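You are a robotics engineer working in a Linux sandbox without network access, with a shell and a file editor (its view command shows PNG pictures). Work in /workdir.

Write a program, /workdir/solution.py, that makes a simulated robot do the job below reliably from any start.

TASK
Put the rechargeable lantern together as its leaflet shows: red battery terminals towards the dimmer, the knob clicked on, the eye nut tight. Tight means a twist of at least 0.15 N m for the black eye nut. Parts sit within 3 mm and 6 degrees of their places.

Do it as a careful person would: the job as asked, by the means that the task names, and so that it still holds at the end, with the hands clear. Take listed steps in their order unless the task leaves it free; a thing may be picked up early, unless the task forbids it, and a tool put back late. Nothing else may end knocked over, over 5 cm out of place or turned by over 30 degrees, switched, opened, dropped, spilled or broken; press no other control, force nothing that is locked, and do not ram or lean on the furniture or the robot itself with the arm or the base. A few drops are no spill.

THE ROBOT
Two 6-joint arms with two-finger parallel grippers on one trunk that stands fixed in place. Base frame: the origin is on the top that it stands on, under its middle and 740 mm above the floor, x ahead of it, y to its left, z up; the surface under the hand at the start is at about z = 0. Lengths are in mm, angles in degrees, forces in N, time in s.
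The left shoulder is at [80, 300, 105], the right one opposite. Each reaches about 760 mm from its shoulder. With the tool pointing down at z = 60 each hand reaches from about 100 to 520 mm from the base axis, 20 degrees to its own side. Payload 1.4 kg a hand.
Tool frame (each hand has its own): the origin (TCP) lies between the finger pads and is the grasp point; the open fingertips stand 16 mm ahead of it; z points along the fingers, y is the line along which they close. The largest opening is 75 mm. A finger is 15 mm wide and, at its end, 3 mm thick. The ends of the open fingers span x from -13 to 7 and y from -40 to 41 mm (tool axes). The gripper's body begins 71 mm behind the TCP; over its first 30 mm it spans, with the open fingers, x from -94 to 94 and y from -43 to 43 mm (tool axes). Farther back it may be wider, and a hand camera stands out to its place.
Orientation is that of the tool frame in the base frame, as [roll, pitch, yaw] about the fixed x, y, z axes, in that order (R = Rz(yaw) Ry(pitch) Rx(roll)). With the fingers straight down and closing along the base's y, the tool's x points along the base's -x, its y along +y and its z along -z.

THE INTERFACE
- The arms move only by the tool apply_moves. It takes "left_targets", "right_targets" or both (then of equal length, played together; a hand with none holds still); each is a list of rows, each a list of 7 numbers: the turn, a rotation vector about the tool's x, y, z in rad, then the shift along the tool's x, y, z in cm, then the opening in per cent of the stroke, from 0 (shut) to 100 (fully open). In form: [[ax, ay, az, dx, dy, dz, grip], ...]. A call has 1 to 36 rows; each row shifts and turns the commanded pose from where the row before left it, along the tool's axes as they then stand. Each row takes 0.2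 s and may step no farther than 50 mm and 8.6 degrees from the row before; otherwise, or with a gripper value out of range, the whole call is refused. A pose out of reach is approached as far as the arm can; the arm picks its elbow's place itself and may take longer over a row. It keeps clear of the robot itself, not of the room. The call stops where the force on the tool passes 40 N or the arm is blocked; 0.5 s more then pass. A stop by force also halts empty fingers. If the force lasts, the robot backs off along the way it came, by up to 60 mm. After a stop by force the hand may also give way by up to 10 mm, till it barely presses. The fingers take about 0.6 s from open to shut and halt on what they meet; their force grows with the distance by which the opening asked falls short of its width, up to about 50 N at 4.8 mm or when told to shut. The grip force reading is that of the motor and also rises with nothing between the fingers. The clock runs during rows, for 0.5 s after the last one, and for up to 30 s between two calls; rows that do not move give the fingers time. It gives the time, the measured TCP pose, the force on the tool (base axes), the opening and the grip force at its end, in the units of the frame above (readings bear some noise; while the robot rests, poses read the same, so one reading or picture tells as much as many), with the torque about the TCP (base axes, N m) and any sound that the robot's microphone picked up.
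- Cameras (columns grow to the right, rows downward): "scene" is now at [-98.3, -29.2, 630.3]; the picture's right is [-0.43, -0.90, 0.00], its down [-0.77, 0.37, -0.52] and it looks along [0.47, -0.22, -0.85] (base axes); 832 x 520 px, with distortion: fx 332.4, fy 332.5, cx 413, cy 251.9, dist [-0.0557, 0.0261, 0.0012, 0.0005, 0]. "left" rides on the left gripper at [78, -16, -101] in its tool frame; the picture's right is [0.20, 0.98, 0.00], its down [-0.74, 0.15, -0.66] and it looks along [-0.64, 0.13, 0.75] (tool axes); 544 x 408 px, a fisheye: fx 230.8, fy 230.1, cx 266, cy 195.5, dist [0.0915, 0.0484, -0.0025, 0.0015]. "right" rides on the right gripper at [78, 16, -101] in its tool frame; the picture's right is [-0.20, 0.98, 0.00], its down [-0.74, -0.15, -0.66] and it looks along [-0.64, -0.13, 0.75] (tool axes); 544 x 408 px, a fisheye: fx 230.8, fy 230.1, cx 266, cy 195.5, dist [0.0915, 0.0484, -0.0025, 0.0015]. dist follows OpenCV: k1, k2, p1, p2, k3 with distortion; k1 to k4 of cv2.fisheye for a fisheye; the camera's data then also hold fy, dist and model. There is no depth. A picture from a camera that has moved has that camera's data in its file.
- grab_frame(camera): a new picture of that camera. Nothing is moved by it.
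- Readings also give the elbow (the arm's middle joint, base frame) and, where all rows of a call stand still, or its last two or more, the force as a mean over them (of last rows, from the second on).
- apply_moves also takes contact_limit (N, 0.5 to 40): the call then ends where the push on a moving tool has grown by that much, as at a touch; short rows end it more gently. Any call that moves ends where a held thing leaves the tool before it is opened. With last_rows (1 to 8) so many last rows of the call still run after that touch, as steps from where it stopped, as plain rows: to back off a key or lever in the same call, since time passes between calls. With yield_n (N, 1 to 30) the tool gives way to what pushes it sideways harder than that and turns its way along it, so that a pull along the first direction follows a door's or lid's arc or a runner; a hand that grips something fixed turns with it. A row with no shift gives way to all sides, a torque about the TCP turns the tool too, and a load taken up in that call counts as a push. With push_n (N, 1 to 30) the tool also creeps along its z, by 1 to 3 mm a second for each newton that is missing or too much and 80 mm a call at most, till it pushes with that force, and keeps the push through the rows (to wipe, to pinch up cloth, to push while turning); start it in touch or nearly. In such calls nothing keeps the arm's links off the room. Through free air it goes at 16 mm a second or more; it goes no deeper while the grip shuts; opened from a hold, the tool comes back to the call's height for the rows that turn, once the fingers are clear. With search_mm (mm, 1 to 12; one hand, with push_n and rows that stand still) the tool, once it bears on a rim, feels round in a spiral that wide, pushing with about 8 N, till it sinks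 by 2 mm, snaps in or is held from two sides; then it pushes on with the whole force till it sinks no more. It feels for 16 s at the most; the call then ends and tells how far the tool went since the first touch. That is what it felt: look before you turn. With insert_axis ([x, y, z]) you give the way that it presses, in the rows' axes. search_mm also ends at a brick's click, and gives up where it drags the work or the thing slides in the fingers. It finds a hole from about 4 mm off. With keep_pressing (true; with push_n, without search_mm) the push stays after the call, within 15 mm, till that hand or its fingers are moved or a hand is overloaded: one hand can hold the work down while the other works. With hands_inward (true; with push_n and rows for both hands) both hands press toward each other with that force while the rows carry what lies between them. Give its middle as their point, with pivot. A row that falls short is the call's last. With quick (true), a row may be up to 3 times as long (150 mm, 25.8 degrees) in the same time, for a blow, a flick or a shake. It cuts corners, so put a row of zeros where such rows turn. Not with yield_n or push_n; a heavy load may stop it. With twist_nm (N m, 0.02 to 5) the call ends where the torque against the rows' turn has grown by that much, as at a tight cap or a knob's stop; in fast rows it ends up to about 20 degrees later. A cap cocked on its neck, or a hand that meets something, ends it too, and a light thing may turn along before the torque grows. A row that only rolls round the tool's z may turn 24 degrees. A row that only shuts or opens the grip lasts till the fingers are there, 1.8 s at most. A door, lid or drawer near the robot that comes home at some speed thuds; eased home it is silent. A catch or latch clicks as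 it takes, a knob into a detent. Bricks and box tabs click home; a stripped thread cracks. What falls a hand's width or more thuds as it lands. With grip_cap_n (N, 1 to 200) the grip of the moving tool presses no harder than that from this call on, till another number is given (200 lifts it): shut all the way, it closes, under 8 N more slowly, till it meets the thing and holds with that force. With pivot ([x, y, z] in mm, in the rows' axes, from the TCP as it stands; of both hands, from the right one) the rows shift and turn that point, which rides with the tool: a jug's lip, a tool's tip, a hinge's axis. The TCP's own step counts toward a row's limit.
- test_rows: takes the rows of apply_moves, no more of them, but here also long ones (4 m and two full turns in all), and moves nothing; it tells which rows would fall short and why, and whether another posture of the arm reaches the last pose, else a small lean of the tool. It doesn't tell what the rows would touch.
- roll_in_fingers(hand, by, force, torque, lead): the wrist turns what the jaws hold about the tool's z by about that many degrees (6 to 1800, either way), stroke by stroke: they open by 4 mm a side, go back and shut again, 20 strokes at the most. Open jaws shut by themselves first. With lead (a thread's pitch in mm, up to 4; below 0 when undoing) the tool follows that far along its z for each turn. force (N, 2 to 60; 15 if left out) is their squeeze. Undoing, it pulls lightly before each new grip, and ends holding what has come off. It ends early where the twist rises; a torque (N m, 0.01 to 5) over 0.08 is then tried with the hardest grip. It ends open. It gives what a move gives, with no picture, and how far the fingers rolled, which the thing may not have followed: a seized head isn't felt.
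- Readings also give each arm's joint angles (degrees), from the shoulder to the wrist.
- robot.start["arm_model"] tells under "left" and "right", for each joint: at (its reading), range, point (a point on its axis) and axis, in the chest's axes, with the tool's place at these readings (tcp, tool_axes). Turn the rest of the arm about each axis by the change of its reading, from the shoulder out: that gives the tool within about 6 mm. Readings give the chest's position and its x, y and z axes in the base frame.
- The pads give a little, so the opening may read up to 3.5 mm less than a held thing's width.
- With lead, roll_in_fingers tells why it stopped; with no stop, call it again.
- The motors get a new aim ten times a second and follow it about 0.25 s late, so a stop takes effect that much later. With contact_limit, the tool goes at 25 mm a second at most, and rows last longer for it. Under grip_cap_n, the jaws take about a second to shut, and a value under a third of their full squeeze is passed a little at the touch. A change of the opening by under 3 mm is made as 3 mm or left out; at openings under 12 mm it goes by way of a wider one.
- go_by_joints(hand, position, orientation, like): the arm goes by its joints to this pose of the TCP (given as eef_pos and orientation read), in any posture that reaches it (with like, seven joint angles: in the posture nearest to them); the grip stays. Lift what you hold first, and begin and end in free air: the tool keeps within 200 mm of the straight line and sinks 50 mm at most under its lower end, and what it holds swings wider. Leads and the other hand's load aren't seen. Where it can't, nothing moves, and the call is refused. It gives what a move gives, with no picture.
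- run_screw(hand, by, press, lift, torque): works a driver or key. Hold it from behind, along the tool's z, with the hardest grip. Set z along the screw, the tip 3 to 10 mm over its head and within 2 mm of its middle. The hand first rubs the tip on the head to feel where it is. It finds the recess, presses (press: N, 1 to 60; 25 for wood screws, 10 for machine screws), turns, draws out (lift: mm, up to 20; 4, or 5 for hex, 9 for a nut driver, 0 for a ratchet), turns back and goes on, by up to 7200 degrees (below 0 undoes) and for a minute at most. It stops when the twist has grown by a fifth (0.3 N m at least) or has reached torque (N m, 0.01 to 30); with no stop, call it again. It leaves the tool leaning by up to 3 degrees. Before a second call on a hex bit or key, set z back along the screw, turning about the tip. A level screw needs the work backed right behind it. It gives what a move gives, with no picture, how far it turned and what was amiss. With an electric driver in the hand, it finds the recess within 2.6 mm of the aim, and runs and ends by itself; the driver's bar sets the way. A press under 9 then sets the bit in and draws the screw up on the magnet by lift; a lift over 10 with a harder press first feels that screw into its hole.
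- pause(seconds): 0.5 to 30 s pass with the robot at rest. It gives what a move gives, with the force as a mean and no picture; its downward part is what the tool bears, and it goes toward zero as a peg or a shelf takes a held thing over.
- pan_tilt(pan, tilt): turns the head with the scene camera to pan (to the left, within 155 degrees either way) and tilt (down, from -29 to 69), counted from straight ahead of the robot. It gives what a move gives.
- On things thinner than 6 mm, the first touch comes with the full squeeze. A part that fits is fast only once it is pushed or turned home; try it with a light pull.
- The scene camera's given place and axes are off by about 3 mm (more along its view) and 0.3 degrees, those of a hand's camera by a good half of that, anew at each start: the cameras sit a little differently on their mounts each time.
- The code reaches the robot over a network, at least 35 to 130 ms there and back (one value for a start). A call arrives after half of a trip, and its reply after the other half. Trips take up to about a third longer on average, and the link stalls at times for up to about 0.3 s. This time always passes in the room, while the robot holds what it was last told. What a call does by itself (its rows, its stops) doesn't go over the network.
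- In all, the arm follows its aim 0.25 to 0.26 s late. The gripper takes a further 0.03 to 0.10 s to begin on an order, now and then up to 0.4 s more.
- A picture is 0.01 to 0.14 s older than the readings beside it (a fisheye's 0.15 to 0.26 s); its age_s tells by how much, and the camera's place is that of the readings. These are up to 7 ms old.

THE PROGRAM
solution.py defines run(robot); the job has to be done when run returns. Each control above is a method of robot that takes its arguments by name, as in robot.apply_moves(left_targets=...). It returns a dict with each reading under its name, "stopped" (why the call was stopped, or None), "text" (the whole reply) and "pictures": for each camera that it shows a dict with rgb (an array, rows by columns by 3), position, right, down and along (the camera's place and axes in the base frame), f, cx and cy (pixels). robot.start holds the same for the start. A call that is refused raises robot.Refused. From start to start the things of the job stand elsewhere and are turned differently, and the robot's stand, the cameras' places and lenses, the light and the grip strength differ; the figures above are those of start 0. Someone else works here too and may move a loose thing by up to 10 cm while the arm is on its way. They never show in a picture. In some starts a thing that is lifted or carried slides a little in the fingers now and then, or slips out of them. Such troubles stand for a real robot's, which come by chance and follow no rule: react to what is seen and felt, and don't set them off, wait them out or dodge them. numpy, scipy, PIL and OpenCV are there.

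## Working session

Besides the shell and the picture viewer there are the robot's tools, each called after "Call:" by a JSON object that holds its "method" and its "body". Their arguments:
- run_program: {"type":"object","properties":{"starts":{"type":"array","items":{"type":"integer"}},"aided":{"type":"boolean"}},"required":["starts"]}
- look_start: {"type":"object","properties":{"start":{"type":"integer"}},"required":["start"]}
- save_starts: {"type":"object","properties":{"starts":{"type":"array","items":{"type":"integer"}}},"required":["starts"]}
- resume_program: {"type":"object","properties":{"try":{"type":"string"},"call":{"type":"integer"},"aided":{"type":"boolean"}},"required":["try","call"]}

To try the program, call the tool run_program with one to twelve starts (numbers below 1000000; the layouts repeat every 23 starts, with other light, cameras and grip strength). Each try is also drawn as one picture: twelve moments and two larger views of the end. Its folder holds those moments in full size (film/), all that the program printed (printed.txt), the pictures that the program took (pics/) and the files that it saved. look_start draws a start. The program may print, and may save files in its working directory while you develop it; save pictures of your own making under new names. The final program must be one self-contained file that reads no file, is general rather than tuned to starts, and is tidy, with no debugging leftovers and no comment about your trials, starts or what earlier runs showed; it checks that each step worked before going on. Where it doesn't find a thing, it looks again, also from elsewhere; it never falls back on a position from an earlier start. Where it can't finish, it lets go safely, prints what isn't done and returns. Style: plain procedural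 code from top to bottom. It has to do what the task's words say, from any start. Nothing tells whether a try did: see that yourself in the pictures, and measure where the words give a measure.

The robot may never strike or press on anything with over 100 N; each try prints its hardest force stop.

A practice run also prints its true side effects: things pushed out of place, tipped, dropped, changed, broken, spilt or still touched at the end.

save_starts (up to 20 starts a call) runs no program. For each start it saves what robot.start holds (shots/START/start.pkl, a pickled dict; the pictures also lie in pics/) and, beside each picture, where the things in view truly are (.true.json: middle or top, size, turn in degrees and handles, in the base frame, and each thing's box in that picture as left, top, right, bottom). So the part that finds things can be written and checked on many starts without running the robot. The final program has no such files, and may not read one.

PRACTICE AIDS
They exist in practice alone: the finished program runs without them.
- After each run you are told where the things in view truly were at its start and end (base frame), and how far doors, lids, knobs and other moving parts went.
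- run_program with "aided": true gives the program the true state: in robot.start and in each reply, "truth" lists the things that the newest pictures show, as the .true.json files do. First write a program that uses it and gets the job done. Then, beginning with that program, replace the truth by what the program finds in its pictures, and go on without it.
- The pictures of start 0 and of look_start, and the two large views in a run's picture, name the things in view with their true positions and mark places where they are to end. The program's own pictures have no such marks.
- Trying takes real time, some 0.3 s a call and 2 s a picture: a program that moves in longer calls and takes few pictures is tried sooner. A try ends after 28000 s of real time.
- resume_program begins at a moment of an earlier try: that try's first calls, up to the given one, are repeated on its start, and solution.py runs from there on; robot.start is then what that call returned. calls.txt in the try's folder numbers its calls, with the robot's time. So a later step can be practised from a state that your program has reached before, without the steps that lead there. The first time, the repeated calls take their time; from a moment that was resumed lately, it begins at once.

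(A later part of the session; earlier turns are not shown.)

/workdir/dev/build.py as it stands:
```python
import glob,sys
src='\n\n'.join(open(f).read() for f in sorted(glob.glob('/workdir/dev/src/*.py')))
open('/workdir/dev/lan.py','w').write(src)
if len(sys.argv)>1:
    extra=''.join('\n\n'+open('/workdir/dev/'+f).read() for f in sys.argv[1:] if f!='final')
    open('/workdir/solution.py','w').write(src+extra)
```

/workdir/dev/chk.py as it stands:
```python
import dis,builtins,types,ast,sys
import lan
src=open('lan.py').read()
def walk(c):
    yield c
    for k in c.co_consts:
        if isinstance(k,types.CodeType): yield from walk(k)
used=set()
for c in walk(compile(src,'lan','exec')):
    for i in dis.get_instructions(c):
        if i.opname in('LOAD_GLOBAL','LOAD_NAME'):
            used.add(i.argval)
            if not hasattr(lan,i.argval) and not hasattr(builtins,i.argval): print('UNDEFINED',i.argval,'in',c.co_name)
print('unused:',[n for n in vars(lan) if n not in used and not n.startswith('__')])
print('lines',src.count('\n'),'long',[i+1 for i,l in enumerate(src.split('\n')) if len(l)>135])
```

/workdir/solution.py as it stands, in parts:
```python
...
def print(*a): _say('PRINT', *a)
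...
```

```bash
cd /workdir/dev && sed -n 1,160p src/30_*.py; sed -n 219,400p src/30_*.py
```

```text
# ---------------------------------------------------------------- pictures

table_shades = {}


def pixels(view, points):
    """Where points in the camera's frame fall in its picture."""
    x, y, z = np.moveaxis(points, -1, 0)
    k = view["dist"]
    if view["model"] == "fisheye":
        off = np.hypot(x, y) + 1e-9
        angle = np.arctan2(off, z)
        scale = angle * np.polyval([*k[3::-1], 1], np.minimum(angle, 1.5) ** 2) / off
        u, v = x * scale, y * scale
    else:
        x, y = x / np.maximum(z, 1), y / np.maximum(z, 1)
        r2 = np.minimum(x * x + y * y, 3)
        scale = 1 + r2 * (k[0] + r2 * (k[1] + r2 * k[4])) + 2 * (k[2] * y + k[3] * x).clip(-.01, .01)
        u, v = x * scale + k[3] * r2, y * scale + k[2] * r2
    return np.stack([u * view["f"] + view["cx"], v * view["fy"] + view["cy"]], -1)


def rays(view, uv):
    """The unit rays through these pixels, in the camera's frame."""
    focal, centre = np.array([view["f"], view["fy"]]), np.array([view["cx"], view["cy"]])
    flat = (uv - centre) / focal
    if view["model"] == "fisheye":
        off = norm(flat, axis=-1, keepdims=True) + 1e-9
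        angles = np.linspace(0, 1.5, 300)
        angle = np.interp(off, angles * np.polyval([*view["dist"][3::-1], 1], angles ** 2), angles)
        return np.concatenate([np.sin(angle) * flat / off, np.cos(angle)], -1)
    ray = np.concatenate([flat, np.ones_like(flat[..., :1])], -1)
    for _ in range(5):
        ray[..., :2] += (uv - pixels(view, ray * 100)) / focal
    return ray / norm(ray, axis=-1, keepdims=True)


def sample(image, uv):
    """The image at these pixels, and 0 beyond its border."""
    flat = np.float32(uv).reshape(-1, 2).clip(-9, 9999)
    padded = np.resize(flat, (len(flat) // 1000 + 1, 1000, 2))
    values = cv2.remap(image, padded, None, cv2.INTER_LINEAR)
    return values.reshape((-1,) + image.shape[2:])[:len(flat)].reshape(uv.shape[:-1] + image.shape[2:])


def colour_classes(camera, rgb):
    """How much each pixel is of each colour, whatever the light; the green table is the grey card."""
    image = rgb.astype(np.float32)
    r, g, b = image.transpose(2, 0, 1)
    bare = image[g > np.maximum(1.15 * np.sqrt(r * b) + 3, .9 * np.maximum(r, b))]
    shades = table_shades.setdefault(camera, [])
    shades.append(np.r_[np.median(bare, 0) * len(bare), len(bare)] if len(bare) else np.r_[100, 127, 97, 1])
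    total = np.sum(shades, 0)
    image *= np.float32([100, 127, 97] / total[:3] * total[3])
    r, g, b = cv2.GaussianBlur(image, (0, 0), .6).transpose(2, 0, 1)
    warm, sunny, light = (r - g) / (r + g + 12), (g - b) / (g + b + 12), (r + g + b) / 3
    blue = ramp(sunny, 0, -.18) * ramp(warm + 4 * sunny, 0, -.1) * ramp(light, 12, 25)
    red = ramp(warm, .08, .3) * ramp(sunny, .5, .3) * (1 - blue)
    yellow = ramp(sunny, .22, .42) * ramp(warm, -.06, .02) * ramp(warm, .45, .3) * ramp(light, 35, 55)
    table = ramp((sunny - warm) / 2, .045, .095) * (1 - yellow)
    plain = (1 - red) * (1 - blue) * (1 - yellow)
    black = ramp(light, 75, 45) * plain * np.maximum(1 - table, ramp(light, 45, 30))
    green = ramp(-warm, .13, .24) * ramp(sunny, .08, .16) * ramp(light, 20, 35)
    return {
        "image": image, "red": red, "yellow": yellow, "blue": blue, "table": table, "steel": plain * (1 - table),
        "black": black, "green": green, "dark": np.maximum(black, green),
        "white": ramp(light, 85, 150) * (1 - red) * (1 - table) * (1 - blue),
        "glass": ramp(sunny, .115, .07) * ramp(light, 60, 90) * (1 - red) * (1 - blue),
        "hole": ramp(r / (cv2.blur(r, (15, 15)) + 5), .7, .35),
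        "pale": ramp(g - cv2.blur(g, (15, 15)), 5, 50)}


def normals(faces):
    return np.cross(faces[:, 2] - faces[:, 0], faces[:, 3] - faces[:, 1])


def cast(faces, directions):
    """The nearest face that each ray from the origin meets (or -1), and its distance."""
    normal = normals(faces)
    offset = (normal * faces[:, 0]).sum(1)
    facing = np.flatnonzero(offset < 0)
    walls = np.float32(np.cross(faces[facing], np.roll(faces[facing], -1, 1)))
    within = np.ones((len(directions), len(facing)), bool)
    for side in range(4):
        within &= np.float32(directions) @ walls[:, side].T <= 0
    ray, hit = np.nonzero(within)
    hit = facing[hit]
    distance = offset[hit] / np.minimum((normal[hit] * directions[ray]).sum(1), -1e-9)
    order = np.argsort(-distance)
    face, depth = np.full(len(directions), -1), np.full(len(directions), np.inf)
    face[ray[order]], depth[ray[order]] = hit[order], distance[order]
    return face, depth


def render(view, faces):
    """A coarse cast for the whole picture: for each pixel the face that shows (or -1), and its distance."""
    height, width = view["rgb"].shape[:2]
    lattice = grid(np.arange(1.5, height + 1, 4), np.arange(1.5, width + 1, 4))[:, ::-1]
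    coarse = np.reshape(cast(faces, rays(view, lattice)), (2, (height + 3) // 4, -1))
    face, depth = coarse.repeat(4, 1).repeat(4, 2)[:, :height, :width]
    return np.int32(face), np.float32(depth.clip(0, 1e4))


def stencil(view, shape, pose):
    """Points of a shape that the camera sees, by colour class, and points just round its outline."""
    faces, paint = posed(inv(view["pose"]) @ pose, shape)
    uv = pixels(view, faces.reshape(-1, 3))
    low, high = uv.min(0), uv.max(0)
    pad = 2 + .14 * (high - low)
    directions = rays(view, grid(*np.linspace(low - pad, high + pad, 36).T))
    face, depth = cast(faces, directions)
    beside, near = (minimum_filter(depth.reshape(36, 36), size).ravel() for size in (3, 7))
    colour = np.where(face >= 0, COLOUR[paint[face]], np.where(np.isinf(beside) & np.isfinite(near), "around", "blank"))
    points = moved(view["pose"], directions * np.where(face >= 0, depth, np.minimum(near, 1e4))[:, None])
    return {name: points[colour == name] for name in sorted(set(colour) - {"blank", "hole"})}


def likeness(view, groups, main_colour, shifts):
    """How well a stencil agrees with the picture at each of these shifts, from 0 to 1."""
    inside, total, around, shown = 0, 1e-9, 0, 1
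    for colour, points in groups.items():
        weight = len(points) ** .5
        points = points[np.linspace(0, len(points) - 1, min(len(points), int(6 + 2 * weight))).astype(int)]
        uv = pixels(view, moved(inv(view["pose"]), points + shifts[:, None]))
        clear = sample(view["clear"], uv)
        seen = clear.sum(1) + 1e-9
        if colour == "around":
            fits = (1 - sample(view[main_colour], uv)) * (.6 + .4 * sample(view["table"], uv))
            around = (fits * clear).sum(1) / seen
        else:
            inside += weight * (sample(view[colour], uv) * clear).sum(1) / len(points)
            total += weight * seen / len(points)
        if colour in ("around", main_colour):
            shown = shown * ramp(seen / len(points), .15, .6)
    return inside / total * around * shown + np.zeros(len(shifts))


def match(view, shape, main_colour, pose, reach, step, turns=(0,), taken=()):
    """The best likeness of a shape on the table within reach of a pose, and the pose that gives it."""
    best = (-1, pose)
    for _ in range(3):
        line = np.arange(-int(reach / step), int(reach / step) + 1) * step
        shifts = grid(line, line, [0])
        shifts = shifts[norm(shifts, axis=1) <= reach + 1e-6]
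        free = np.ones(len(shifts))
        for place, room in taken:
            free *= norm((pose[:3, 3] + shifts - place)[:, :2], axis=1) > room
        best = (-1, pose)
        for degrees in turns:
            turned = shift(*pose[:3, 3]) @ turn(Z, degrees) @ shift(*-pose[:3, 3]) @ pose
            scores = likeness(view, stencil(view, shape, turned), main_colour, shifts) * free
            if scores.max() > best[0]:
                best = scores.max(), shift(*shifts[scores.argmax()]) @ turned
        if best[0] < .15:
            break
        pose, reach, step = best[1], 1.5 * step, step / 2
        if len(turns) > 1:
            turns = np.array([-.5, 0, .5]) * (turns[1] - turns[0])
    return best
```

```bash
cd /workdir/dev && cat src/50_*.py src/52_*.py src/55_*.py
```

```text
# ---------------------------------------------------------------- the room and how near an arm comes to it

def solid(x, y, height, angle=0, half_x=0, half_y=0, rounding=0, wall=FULL, rise=0, padding=0):
    """An upright box with rounded corners, hollow beyond its wall, its top rising along y, padded all round."""
    return x, y, height, angle, half_x, half_y, rounding, wall, rise, padding


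# The room that the robot keeps free round its trunk, its mast and the feet of its arms.
ROBOT_SOLIDS = [solid(0, 0, 11, padding=72)] + [solid(-18 - 27 * step, 0, 113 + 84 * step, padding=40) for step in range(5)]
ROBOT_SOLIDS += [piece for y in (300, -300) for piece in (solid(62, y, 21, half_y=82, padding=51), solid(61, y, 112, padding=73))]
LINK_BALLS = [np.array([(0, 0, z, r, r) for z, r in ((60, 42), (115, 42), (170, 45), (220, 50), (264, 55))], float),
              np.array([(x, 0, z, r, r - 20) for x, z, r in ((-45, 45, 50), (-60, 100, 40), (-60, 150, 38), (-60, 200, 38))], float),
              np.array([(0, 0, 0, 42, 64), (0, 0, 74, 38, 60), (-68, 0, 74, 38, 30), (-45, 0, 35, 36, 30)], float)]
HEAD, HEAD_RADIUS = np.array([-160., 0, 620]), 140
NO_LOAD = np.zeros((0, 5))
PARKED = np.array([-100., 10, 70, 80, 90, 0])
ARM_BALLS = sum(len(balls) for balls in LINK_BALLS)

# Wall and leaflets as fixed solids and unknown things as clutter; later also the table's map, pose and half sizes.
room = {"fixed": [], "clutter": []}


def part_solids(name, pose):
    if pose[Z, Z] > .9:
        return [solid(*pose[:2, 3], pose[Z, 3] + bulk[4], heading(pose), *bulk[:4]) for bulk in BULK[KIND[name]]]
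    corners = moved(pose, SHAPES[KIND[name]][0].reshape(-1, 3))
    centre, size, angle = cv2.minAreaRect(np.float32(corners[:, :2]))
    return [solid(*centre, corners[:, Z].max(), angle, size[0] / 2, size[1] / 2)]


def obstacles(*but):
    """The solids of the room and of all the parts that are neither held nor named."""
    standing = parts_on(None) + (parts_on("base") if "base" in parts_on(None) else [])
    parts = [piece for name in standing if name not in but for piece in part_solids(name, located(name))]
    return room["fixed"] + room["clutter"] + parts


def distance(points, solids):
    """How far each point is from the nearest of the solids."""
    nearest, points = np.full(points.shape[:-1], 1e3, np.float32), np.float32(points)
    low, high = points.reshape(-1, 3).min(0) - 90, points.reshape(-1, 3).max(0) + 90
    for x, y, height, angle, half_x, half_y, rounding, wall, rise, padding in np.array(solids, float).tolist():
        size = np.hypot(half_x, half_y) + rounding + padding
        if x + size < low[X] or x - size > high[X] or y + size < low[Y] or y - size > high[Y]:
            continue
        cos, sin = float(np.cos(np.radians(angle))), float(np.sin(np.radians(angle)))
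        dx, dy = points[..., X] - x, points[..., Y] - y
        along = dy * cos - dx * sin
        a, b = abs(dx * cos + dy * sin) - half_x, abs(along) - half_y
        side = np.sqrt(np.maximum(a, 0) ** 2 + np.maximum(b, 0) ** 2) + np.minimum(np.maximum(a, b), 0) - rounding
        side = np.maximum(side, -side - wall)
        above = (points[..., Z] - height - rise * along) / (1 + rise * rise) ** .5
        outside = np.sqrt(np.maximum(side, 0) ** 2 + np.maximum(above, 0) ** 2)
        nearest = np.minimum(nearest, outside + np.minimum(np.maximum(side, above), 0) - padding)
    return nearest


def body_balls(hand, joints, gap, load=NO_LOAD):
    """The centres and the two radii of the balls that fill an arm: first its links, then its hand and load."""
    sets = LINK_BALLS + [np.r_[hand_balls(hand, gap), load]]
    centres = [moved(pose, balls[:, :3]) for pose, balls in zip(link_poses(hand, joints), sets)]
    return np.concatenate(centres, -2), *np.concatenate(sets)[:, 3:].T


def load_balls(name, grip):
    """Balls that fill a part held at this pose in the tool's frame."""
    half_x, half_y, rounding = BULK[KIND[name]][0][:3]
    radius = min(12, max(rounding, min(half_x, half_y)))
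    angle = np.radians(np.arange(0, 360, 30 if rounding > 30 else 90) + 45)
    ring = np.c_[np.cos(angle), np.sin(angle)]
    ring = np.sign(ring) * (np.array([half_x, half_y]) - radius * .7) if half_x else ring * (rounding - radius)
    heights = np.arange(radius * .8, max(BULK[KIND[name]][0][4] - radius / 2, radius), 1.5 * radius)
    centres = moved(grip, np.array([(*place, z) for place in ring for z in heights]))
    return np.c_[centres, np.full((len(centres), 2), radius)]


def other_hand(hand):
    return HANDS[1 - HANDS.index(hand)]


def arm_solids(hand, joints):
    """An idle arm as solids that the other one must keep out of."""
    centres, radii, _ = body_balls(hand, joints, 75)
    centres -= footing(hand)
    extra = np.where(np.arange(len(radii)) < len(LINK_BALLS[0]), 13, 30)
    return [solid(*centre, padding=radius + more) for centre, radius, more in zip(centres, radii, extra) if radius > 14]


def nearness(hand, joints, gap, solids):
    centres, radii, _ = body_balls(hand, joints, gap)
    return (distance(centres, solids) - radii).min(-1)


def lowest(hand, tools, gap, load=NO_LOAD):
    """How low the hand and its load get at these poses of the tool."""
    balls = np.r_[hand_balls(hand, gap), load]
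    return (tools[..., Z, :3] @ balls[:, :3].T + tools[..., Z, 3:] - balls[:, 3] - 4 * (balls[:, 3] > 14)).min(-1)


def clearance(hand, joints, gap, solids, load=NO_LOAD, idle=None):
    """How near these postures come to the solids, the robot and its idle arm, and how low the hand gets."""
    centres, radii, kept_free = body_balls(hand, joints, gap, load)
    near = (np.minimum(distance(centres, solids), norm(centres - HEAD, axis=-1) - HEAD_RADIUS) - radii)[..., 3:].min(-1)
    robot = ROBOT_SOLIDS + arm_solids(other_hand(hand), arms[other_hand(hand)]["joints"] if idle is None else idle)
    as_read = body_balls(hand, joints - offsets(hand), gap, load)[0] - footing(hand)
    near = np.minimum(near, 7 + (distance(as_read[..., 5:, :], robot) - kept_free[5:]).min(-1))
    bulky = ARM_BALLS + np.flatnonzero(radii[ARM_BALLS:] > 11.5)
    apart = norm(centres[..., bulky, None, :] - centres[..., None, :8, :], axis=-1) - radii[bulky, None] - radii[:8]
    for posture in arms[hand]["barred"]:
        near = np.minimum(near, 1.5 * norm((joints - posture) * [1, 1, 1, .5, .5, .2], axis=-1) - 3)
    return np.minimum(near, apart.min((-1, -2))), lowest(hand, tool_pose(hand, joints), gap, load)


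def table_margin(points):
    return (room["half"] - abs(moved(inv(room["table"]), points)[..., :2])).min(-1)
# ---------------------------------------------------------------- parts that have fallen

# The ways that a kind can lie on the table other than upright, as turns about its x and y.
FALLS = {"battery": [(0, 90), (0, -90), (90, 0), (-90, 0), (180, 0)], "dimmer": [(90, 0), (-90, 0), (0, 90), (0, -90)],
         "knob": [(0, 90), (0, 180)], "column": [(0, 90)], "globe": [(0, 90)], "nut": [(0, 90), (0, 128)],
         "hood": [(0, 180)], "deck": [(0, 180)]}
BRIGHT = ("red", "blue", "yellow", "table")  # the colour classes that no other one is taken for

fallen = set()  # the parts that may lie in any pose at all


def grounded(name, poses):
    """These poses, raised or lowered until the part just touches the table."""
    faces, paint = SHAPES[KIND[name]]
    return shift(z=-moved(poses, faces[paint != PAINT["eye"], 0])[..., Z].min(-1)) @ poses


def altitude(name, pose):
    return (pose - grounded(name, pose))[Z, 3]


def rests(name):
    """The poses in which a part lies still on the table with its middle over the origin, upright first."""
    about_x, about_y = np.transpose([(0, 0)] + FALLS.get(KIND[name], []))
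    return grounded(name, turn(X, about_x) @ turn(Y, about_y) @ shift(z=-HEIGHT[name] / 2))


def strewn(name, count):
    """Points all over a part, their normals scaled to add up to its outline, and their paints."""
    faces, paint = SHAPES[KIND[name]]
    areas = norm(normals(faces), axis=1) / 2
    face = np.searchsorted(np.cumsum(areas), (np.arange(count) + .5) / count * areas.sum())
    a, b, c, d = faces[face].transpose(1, 0, 2)
    u, v = np.outer([.7549, .5698], np.arange(count))[..., None] % 1
    near, far = a + u * (b - a), d + u * (c - d)
    normal = np.cross((1 - v) * (b - a) + v * (c - d), far - near) * 4 / count / areas[face, None]
    return near + v * (far - near), normal, paint[face]


def weigh_pixels(view, name):
    """Adds to a view how much each pixel speaks for or against each paint, given the other parts; and how far those are."""
    others = [posed(inv(view["pose"]) @ located(part), PLAIN[KIND[part]]) for part in things if part != name]
    half_x, half_y = room["half"] - 10
    others += [posed(inv(view["pose"]) @ room["table"], block(0, 0, half_x, half_y, (0, -9), ("table", None, -9)))]
    others += [posed(inv(view["pose"]) @ pose, SHAPES["leaflet"]) for pose in room["leaflets"]]
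    faces, paint = join(view["hand"], *others)
    face, view["depth"] = render(view, faces)
    known = np.append(paint, PAINT["blank"])[face]
    shiny = view["steel"] * (1 - view["black"])
    # Black and green take on the red of the base, and the column has yellow dots.
    shown = {**view, "steel": np.maximum(shiny, .35 * view["steel"]), "green": np.maximum(view["green"], .4 * view["table"]),
             "black": np.maximum(view["black"], .3 * view["red"] * ramp(view["image"].mean(2), 50, 35)),
             "white": np.maximum(view["white"], view["yellow"]), "hole": 3 * view["hole"], "blank": .33 + .67 * shiny}
    view["votes"] = {}
    for own in set(SHAPES[KIND[name]][1]):
        alike = (COLOUR == COLOUR[own]) | ~np.isin(COLOUR, BRIGHT) & (COLOUR[own] not in BRIGHT)
        explained = cv2.dilate(np.float32(alike[known]), np.ones((3, 3)))
        view["votes"][own] = np.minimum((shown[COLOUR[own]] - .35) / .65, 9 * (1 - explained)) * view["clear"]
    beyond = (face < 0) | (face >= len(faces) - len(room["leaflets"]) * len(SHAPES["leaflet"][0]))
    view["on table"] = cv2.erode(np.float32(~beyond), np.ones((25, 25)))


def agreement(views, surface, poses, place):
    """How well a part at each of these poses near a place covers what the pictures show of it, up to about 1."""
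    points, normal, paint = surface
    total = 0
    for view in views:
        local = inv(view["pose"]) @ poses
        at = moved(local, points)
        far, uv = norm(at, axis=-1), pixels(view, at)
        share = (normal @ np.swapaxes(local[:, :3, :3], 1, 2) * -at).sum(2).clip(0) / far ** 3
        share *= norm(place - view["pose"][:3, 3]) ** 2 * (far < sample(view["depth"], uv) + 4)
        for own in set(paint):
            total = total + (sample(view["votes"][own], uv[:, paint == own]) * share[:, paint == own]).sum(1)
    return total / len(views)


def likely_places(views, name, near):
    """The three places where the pictures agree best on a patch of a part's colours."""
    line = np.arange(-130, 131, 5)
    places = near * [1, 1, 0] + grid(line, line, np.arange(8, 190, 8))
    places = places[(table_margin(places) > 0) & (distance(places, room["fixed"]) > 0)]
    space = np.minimum(distance(places, obstacles(name)), places[:, Z] - 5)
    places = places[(space < HEIGHT[name] / 2 + 15) & ((space > -4) | (norm((places - middle("base"))[:, :2], axis=1) < 8))]
    strength, found = 0, []
    for view in views:
        size = min(RADIUS[name], 25) * view["f"] / norm(near - view["pose"][:3, 3]) / 2
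        patch = np.max([votes for own, votes in view["votes"].items() if COLOUR[own] not in ("hole", "blank")], 0)
        patch = patch.clip(0, 1) * view["on table"]
        patch = cv2.GaussianBlur(patch, (0, 0), size) - cv2.GaussianBlur(patch, (0, 0), 4 * size)
        strength = strength + sample(patch, pixels(view, moved(inv(view["pose"]), places))).clip(0) ** .7
    for _ in range(3):
        found.append(places[strength.argmax()])
        strength[norm(places - found[-1], axis=1) < max(30, RADIUS[name])] = -1
    return found


def climb(views, name, place, poses, spread):
    """Improves on these poses by random steps of shrinking spread, dropping the worse ones; returns the best and its agreement."""
    surface = strewn(name, 300)
    for scale in np.geomspace(1, .08, 16):
        centres = shift(*moved(poses, np.array([[0, 0, HEIGHT[name] / 2]]))[:, 0].T)
        steps = dice.normal(size=(max(8, 300 // len(poses)), len(poses), 6)) * spread * scale
        steps[0] = 0
        tried = centres @ twist(steps) @ inv(centres) @ poses
        scores = agreement(views, surface, tried.reshape(-1, 4, 4), place).reshape(len(steps), -1)
        scores -= (grounded(name, tried) - tried)[..., Z, 3].clip(3) / 50
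        better = np.argsort(-scores.max(0))[:max(2, len(poses) * 3 // 4)]
        poses = tried[scores.argmax(0)[better], better]
    centre = shift(z=HEIGHT[name] / 2)
    twins = poses[0] @ centre @ np.array([np.eye(4), turn(X, 180), turn(Y, 180), turn(Z, 180)]) @ inv(centre)
    twins = twins[(twins[:, Z, Z] > -.3) | (KIND[name] in ("battery", "knob")) | (twins[:, Z, Z] == poses[0, Z, Z])]
    scores = agreement(views, strewn(name, 4000), twins, place)
    return scores.max(), twins[scores.argmax()]


def on_table(name, pose):
    """Whether a part at this pose is too low, and too far from the base and the deck, to lie on anything else."""
    under = [part for part in {"base", "deck"} & set(things) - {name} if norm((located(part) - pose)[:2, 3]) < RADIUS[part]]
    return not under and altitude(name, pose) < 9


def lie_of(views, name, place):
    """The pose in which a part lies at a place: still on the table, unless it leans on something."""
    starts = shift(*place[:2]) @ turn(Z, np.arange(0, 360, 15))
    lies = [climb(views, name, place, starts @ rest, [6, 6, 1, 0, 0, 12]) for rest in rests(name)]
    lies = [(score, grounded(name, pose) if on_table(name, pose) else pose) for score, pose in lies]
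    if distance(place, obstacles(name)) < np.hypot(RADIUS[name], HEIGHT[name] / 2):
        turns = np.r_[Rotation.random(200, 1).as_rotvec(degrees=True), grid([0], [0], range(0, 360, 20))]
        tumbled = shift(*place) @ twist(np.c_[0 * turns, turns]) @ shift(z=-HEIGHT[name] / 2)
        score, pose = climb(views, name, place, tumbled, [5, 5, 5, 15, 15, 15])
        lies.append((.92 * score, pose))
    return max(lies, key=lambda lie: lie[0])[1]
# ---------------------------------------------------------------- the head camera's survey

CELL = 5.
CELLS = grid(np.arange(-1100, 1100, CELL), np.arange(-1100, 1100, CELL), [0])
USUAL_LIKENESS = {"base": .8, "battery": .62, "dimmer": .62, "deck": .9, "knob": .8,
                  "reflector": .85, "column": .65, "globe": .8, "hood": .95, "nut": .75}

mistakes = []  # (kind, pose) where a closer look did not find what the head camera saw


def cover(view, corners, grow=0):
    """Marks the part of a picture that these points span as hidden."""
    local = moved(inv(view["pose"]), corners)
    if (local[:, Z] > 20).sum() > 2:
        hull = cv2.convexHull(np.int32(pixels(view, local[local[:, Z] > 20]).clip(-3000, 3000)))
        cv2.fillConvexPoly(view["clear"], hull, 0)
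        cv2.polylines(view["clear"], [hull], True, 0, 1 + grow)


def scene_view(picture):
    """A head camera's picture with its colour classes, and where the robot does not hide the table."""
    view = {**picture, **colour_classes("scene", picture["rgb"]), "camera": "scene", "pose": camera_pose(picture)}
    view["clear"] = np.ones(view["rgb"].shape[:2], np.float32)
    ball = grid(*[[-1, -.4, .4, 1]] * 3)
    ball /= norm(ball, axis=1, keepdims=True)
    for hand in HANDS:
        centres, radii, _ = body_balls(hand, true_joints(hand), arms[hand]["gap"])
        radii = radii + np.where(np.arange(len(radii)) < ARM_BALLS, 2, 10)
        for index, (centre, radius) in enumerate(zip(centres, radii)):
            before = centres[index - 1] if 0 < index < ARM_BALLS else centre if index else shoulder(hand) - [0, 0, 70]
            cover(view, np.r_[centre + radius * ball, before + radius * ball])
        cover(view, grid([20, 100], SIDE[hand] * np.array([-404, -196]), [0, 22]))
    cover(view, np.r_[62 * ball, 52 * ball + [0, 0, 90]])
    cover(view, np.r_[26 * ball + [0, 0, 105], 26 * ball + [-130, 0, 500]])
    return view


def table_map(views):
    """For each cell of the table's plane, the most that it looked like table, or -1 if it did not show."""
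    best = np.full(len(CELLS), -1.)
    for view in views:
        local = moved(inv(view["pose"]), CELLS)
        uv = pixels(view, local)
        shown = (sample(view["clear"], uv) > .9) & (local[:, Z] > 100)
        best = np.maximum(best, np.where(shown, sample(view["table"], uv), -1))
    return best.reshape(-1, int(len(CELLS) ** .5))


def blobs(mask, least):
    count, labels, stats, _ = cv2.connectedComponentsWithStats(np.uint8(mask))
    return [np.argwhere(labels == index) for index in range(1, count) if stats[index, cv2.CC_STAT_AREA] >= least]


def find_leaflets(seen, table):
    """The notches that the leaflets' front edges cut into the bare table."""
    front, board, ends = strips = np.zeros((3, 101, 9), np.float32)
    front[9:-9, :3], board[9:-9, 4:7], ends[:8, 4:6], ends[-8:, 4:6] = 1, -1, 1, 1
    evidence = np.float32(np.where(seen < 0, 0, 2 * seen - 1))
    scores, places, turns = [], [], []
    for degrees in np.arange(-24, 24.1, 1):
        points = moved(table @ turn(Z, degrees), CELLS)
        aligned = sample(evidence, ((points - CELLS[0]) / CELL)[:, 1::-1]).reshape(seen.shape)
        fits = np.array([cv2.filter2D(aligned, -1, strip / abs(strip).sum()).ravel() for strip in strips])
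        keep = np.flatnonzero((fits[0] > .3) & (fits[1] > .5) & (fits[2] > .1))
        keep = keep[table_margin(points[keep]) > 110]
        scores, places, turns = scores + list([2, 2, 1] @ fits[:, keep]), places + list(points[keep]), turns + [degrees] * len(keep)
    leaflets = []
    for index in np.argsort(scores)[::-1]:
        if all(norm(places[index] - pose[:3, 3]) > 480 for pose in leaflets):
            leaflets.append(shift(*places[index]) @ turn(Z, heading(table) + turns[index]) @ shift(y=91))
    return leaflets


def find_room(views):
    """The table, the leaflets that stand along one of its long sides, and the wall behind them."""
    seen = room["seen"] = np.maximum(room.get("seen", -1), table_map(views))
    patches = blobs(cv2.morphologyEx(np.uint8(seen > .9), cv2.MORPH_OPEN, np.ones((3, 3))), 500)
    if not patches:
        raise Trouble("the table does not show")
    centre, size, angle = cv2.minAreaRect(np.float32(np.concatenate(patches) * CELL + CELLS[0, :2]))
    table = shift(*centre) @ turn(Z, angle + 90 * (size[1] > size[0]))
    if table[X, Y] < 0:
        table = table @ turn(Z, 180)
    half = np.array([max(size), min(size)]) / 2
    room.update(table=table, half=half)
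    leaflets = find_leaflets(seen, table)
    fixed = [solid(*(table @ shift(y=half[Y] + 500))[:2, 3], 2000, heading(table), 3000, 500)]
    for pose in leaflets:
        fixed.append(solid(*(pose @ shift(y=-31))[:2, 3], 142, heading(pose), 218, 70, rise=2))
        fixed.append(solid(*(pose @ shift(y=70))[:2, 3], 270, heading(pose), 215, 32))
    room.update(leaflets=leaflets, fixed=fixed)
    for view in views:
        for pose in leaflets:
            cover(view, moved(pose, SHAPES["leaflet"][0].reshape(-1, 3)), 3)


def seeds(view, name):
    """Places on the table where the picture has a patch of a part's colour."""
    height = min(HEIGHT[name], 50) / 2
    size = max(1.2, min(RADIUS[name], 25) * view["f"] / 1700)
    strength = cv2.GaussianBlur(view[MAIN_COLOUR[name]] * view["clear"], (0, 0), size)
    if RADIUS[name] < 30:
        strength = strength - cv2.GaussianBlur(view[MAIN_COLOUR[name]], (0, 0), 4 * size)
    peaks = np.argwhere((strength > .2) & (strength >= cv2.dilate(strength, np.ones((int(4 * size) | 1,) * 2))))
    directions = rays(view, peaks[:, ::-1].astype(float)) @ view["pose"][:3, :3].T
    places = view["pose"][:3, 3] + directions * (height - view["pose"][Z, 3]) / np.minimum(directions[:, Z:], -.01)
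    reach = np.min([norm(places - shoulder(hand), axis=1) for hand in HANDS], 0)
    kept = []
    for index in np.argsort(-strength[tuple(peaks.T)]):
        place = places[index] * [1, 1, 0]
        free = distance(place, room["fixed"]) > 0 and distance(place, ROBOT_SOLIDS) > -14
        if free and reach[index] < 800 and table_margin(place[None])[0] > 0:
            if all(norm(place - other) > max(20, .7 * RADIUS[name]) for other in kept):
                kept.append(place)
    return kept[:12]


def roughness(view, pose):
    """How uneven the red of a large disc is: the base has ribs, the deck is smooth."""
    ring = moved(pose @ turn(Z, np.arange(0, 360, 6)), np.array([(r, 0, 20) for r in range(18, 48, 4)]))
    uv = pixels(view, moved(inv(view["pose"]), ring))
    red, clear = sample(view["image"], uv)[..., 0], sample(view["clear"], uv) > .5
    both = clear & np.roll(clear, 2, 0)
    return np.median(abs(red - np.roll(red, 2, 0))[both] / (red[both] + 5)) if both.sum() > 20 else .07


def candidates(view, names):
    """Rows of (likeness, kind, pose) for all that may be one of these parts."""
    found = []
    for kind, name in {KIND[name]: name for name in sorted(names, key=fallen.__contains__)}.items():
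        for place in seeds(view, name):
            turns = {"battery": np.arange(0, 360, 30), "dimmer": np.arange(0, 180, 30)}.get(kind, (0,))
            reach, step = 10 + .6 * max(RADIUS[name], HEIGHT[name] / 4), 2 + RADIUS[name] / 12
            for rest in rests(name) if name in fallen else [np.eye(4)]:
                score, pose = match(view, posed(rest, SHAPES[kind]), MAIN_COLOUR[name], shift(*place), reach, step, turns)
                if kind in ("base", "deck"):
                    ribbed = ramp(roughness(view, pose), .03, .06)
                    score *= .5 + .5 * (ribbed if kind == "base" else 1 - ribbed)
                if score > .2:
                    found.append((score, kind, pose @ rest))
                turns = np.arange(0, 360, 40)
    return found


def choose_parts(found, names):
    """Gives each of these parts the likeliest candidate that no other part has; returns those left without."""
    sure = [pose[:2, 3] for score, kind, pose in found if score > .6 and kind in ("base", "battery", "deck", "knob")]
    centre = np.median(sure + [located(name)[:2, 3] for name in parts_on(None) if name not in names] or [[300, 0]], 0)
    rated = [(score / USUAL_LIKENESS[kind] * ramp(norm(pose[:2, 3] - centre), 900, 480), kind, pose) for score, kind, pose in found]
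    missing = list(names)
    for name in names:
        things.pop(name, None)
    for score, kind, pose in sorted(rated, key=lambda find: -find[0]):
        name = next((name for name in missing if KIND[name] == kind), None)
        if name and score > .62:
            taken = [(located(part), .8 * (RADIUS[part] + RADIUS[name])) for part in parts_on(None)]
            taken += [(place, 25) for wrong, place in mistakes if wrong == kind]
            if all(norm((pose - place)[:2, 3]) > space for place, space in taken):
                assume_on_table(name, pose, 5, 10 if name in BOXY else 1)
                missing.remove(name)
    return missing


def find_clutter(views):
    """Whatever else stands on the table, taken to be about as high as it is long."""
    views = [{**view, "clear": view["clear"].copy()} for view in views]
    for view in views:
        for name in parts_on(None):
            cover(view, moved(located(name), whole_shape(name)[0].reshape(-1, 3)), 10)
    seen = table_map(views)
    room["clutter"] = []
    for cells in blobs((seen >= 0) & (seen < .3) & (table_margin(CELLS) > 15).reshape(seen.shape), 8):
        centre, size, angle = cv2.minAreaRect(np.float32(cells * CELL + CELLS[0, :2]))
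        if min(size) > 8:
            room["clutter"].append(solid(*centre, np.clip(max(size), 30, 280), angle, size[0] / 2, size[1] / 2, 4))
```

```bash
cd /workdir/dev && python3 chk.py && python3 build.py final && wc /workdir/solution.py && grep -n -E "open\(|pickle|truth|import |\.save|imwrite|debug|DEBUG|start [0-9]" /workdir/solution.py | head -40; python3 -c "
import ast,sys
ast.parse(open('/workdir/solution.py').read()); print('ok')"; head -60 /workdir/solution.py; tail -80 /workdir/solution.py
```

```text
unused: ['run']
lines 2524 long []
  2524  16520 125225 /workdir/solution.py
7:import contextlib
8:import functools
9:import re
11:import cv2
12:import numpy as np
13:from numpy.linalg import inv, norm
14:from scipy.linalg import block_diag
15:from scipy.ndimage import gaussian_filter1d, minimum_filter
16:from scipy.spatial.transform import Rotation
ok
"""Puts the rechargeable lantern together in the order of its leaflet.

The head camera finds the parts.  The hand cameras then fit each part's shape to its picture, which also
calibrates the arms.  Every part is picked, measured in the fingers, felt into its seat and checked there.
Lengths are in mm and angles in degrees; a pose is a 4 x 4 matrix in the base frame.
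"""
import contextlib
import functools
import re

import cv2
import numpy as np
from numpy.linalg import inv, norm
from scipy.linalg import block_diag
from scipy.ndimage import gaussian_filter1d, minimum_filter
from scipy.spatial.transform import Rotation


class Trouble(Exception):
    """A step did not work out."""


class Stuck(Exception):
    """The job cannot be finished."""


# ---------------------------------------------------------------- poses and arms

X, Y, Z = 0, 1, 2
HANDS = ("right", "left")
SIDE = {"right": 1, "left": -1}
JOINT_LOW = np.array([-148., -88, 24, -88, 2, -118])
JOINT_HIGH = np.array([173., 118, 175, 88, 178, 118])

dice = np.random.default_rng(1)
arms = {hand: {"errors": np.zeros(21)} for hand in HANDS}  # later also its joints, finger gap, camera mount and command


def shift(x=0., y=0., z=0.):
    place = np.stack(np.broadcast_arrays(x, y, z), -1)
    pose = np.tile(np.eye(4), place.shape[:-1] + (1, 1))
    pose[..., :3, 3] = place
    return pose


def turn(axis, degrees):
    angle = np.radians(degrees)
    pose = np.tile(np.eye(4), np.shape(angle) + (1, 1))
    i, j = (axis + 1) % 3, (axis + 2) % 3
    pose[..., i, i] = pose[..., j, j] = np.cos(angle)
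    pose[..., j, i], pose[..., i, j] = np.sin(angle), -np.sin(angle)
    return pose


def twist(six):
    """The pose made of a shift and a rotation vector."""
    six = np.asarray(six, float)
    pose = shift(six[..., 0], six[..., 1], six[..., 2])
    turns = Rotation.from_rotvec(six[..., 3:].reshape(-1, 3), degrees=True).as_matrix()
    pose[..., :3, :3] = turns.reshape(six.shape[:-1] + (3, 3))
        if goal is not None:
            put_down(hand, name, plan_rest(hand, name) if name in fallen else goal)
            relays.append(name)
            return False
        mount(hand, name)
    check_seat(name)
    if name == "knob" and not clicked():
        press_knob()
    if name == "nut":
        tighten()
    return True


def recover():
    """After a mishap: lifts the hands clear, and sets down what they still hold."""
    for hand in HANDS:
        relax(hand)
        for name in parts_on(hand):
            if lost_hold(hand):
                plumb = grid(*located(name)[:2, 3:], range(0, 170, 5))
                things.pop(name)
                assume_on_table(name, shift(*plumb[np.argmax(distance(plumb, obstacles()) > 0)]), 30, 1)
                fallen.update({name} - {"base"})
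        if not parts_on(hand) and not arms[hand]["opening"]:
            let_go(hand)
        back_off(hand)
        for name in parts_on(hand):
            put_down(hand, name, plan_rest(hand, name))


def persist(step, *arguments):
    """Repeats a step until it says that it is done, recovering from its mishaps."""
    lift_bars()
    shaken = False
    for _ in range(18):
        try:
            if shaken:
                recover()
            shaken = False
            if step(*arguments):
                return
        except Trouble as trouble:
            print(f"Trying again: {trouble}.")
            shaken = True
    raise Stuck("there were too many mishaps")


def withdraw():
    """Leaves the hands empty and clear; a load that cannot be taken to a free place is lowered where it is."""
    for _ in range(3):
        try:
            recover()
            break
        except Trouble as trouble:
            print(f"While letting go: {trouble}.")
    for hand in HANDS:
        for name in parts_on(hand):
            with contextlib.suppress(Trouble):
                sink(hand, true_tool(hand), -true_tool(hand)[Z, 3])
            let_go(hand)
            assume(name, None, located(name), SEATED_SPREAD)
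            back_off(hand)
        park(hand)


def run(robot):
    connect(robot)
    to_do = list(PARTS)[1:]
    try:
        found = [find for view in sweep((-50, 0, 50)) for find in candidates(view, PARTS)]
        choose_parts(found, list(PARTS))
        survey(list(PARTS), found)
        persist(place_base)
        while to_do:
            persist(place_part, to_do[0])
            to_do.pop(0)
        print("The lantern is together.")
    except (Trouble, Stuck) as trouble:
        print(f"Stopped, as {trouble}. Not done: {', '.join(to_do)}.")
    withdraw()
```

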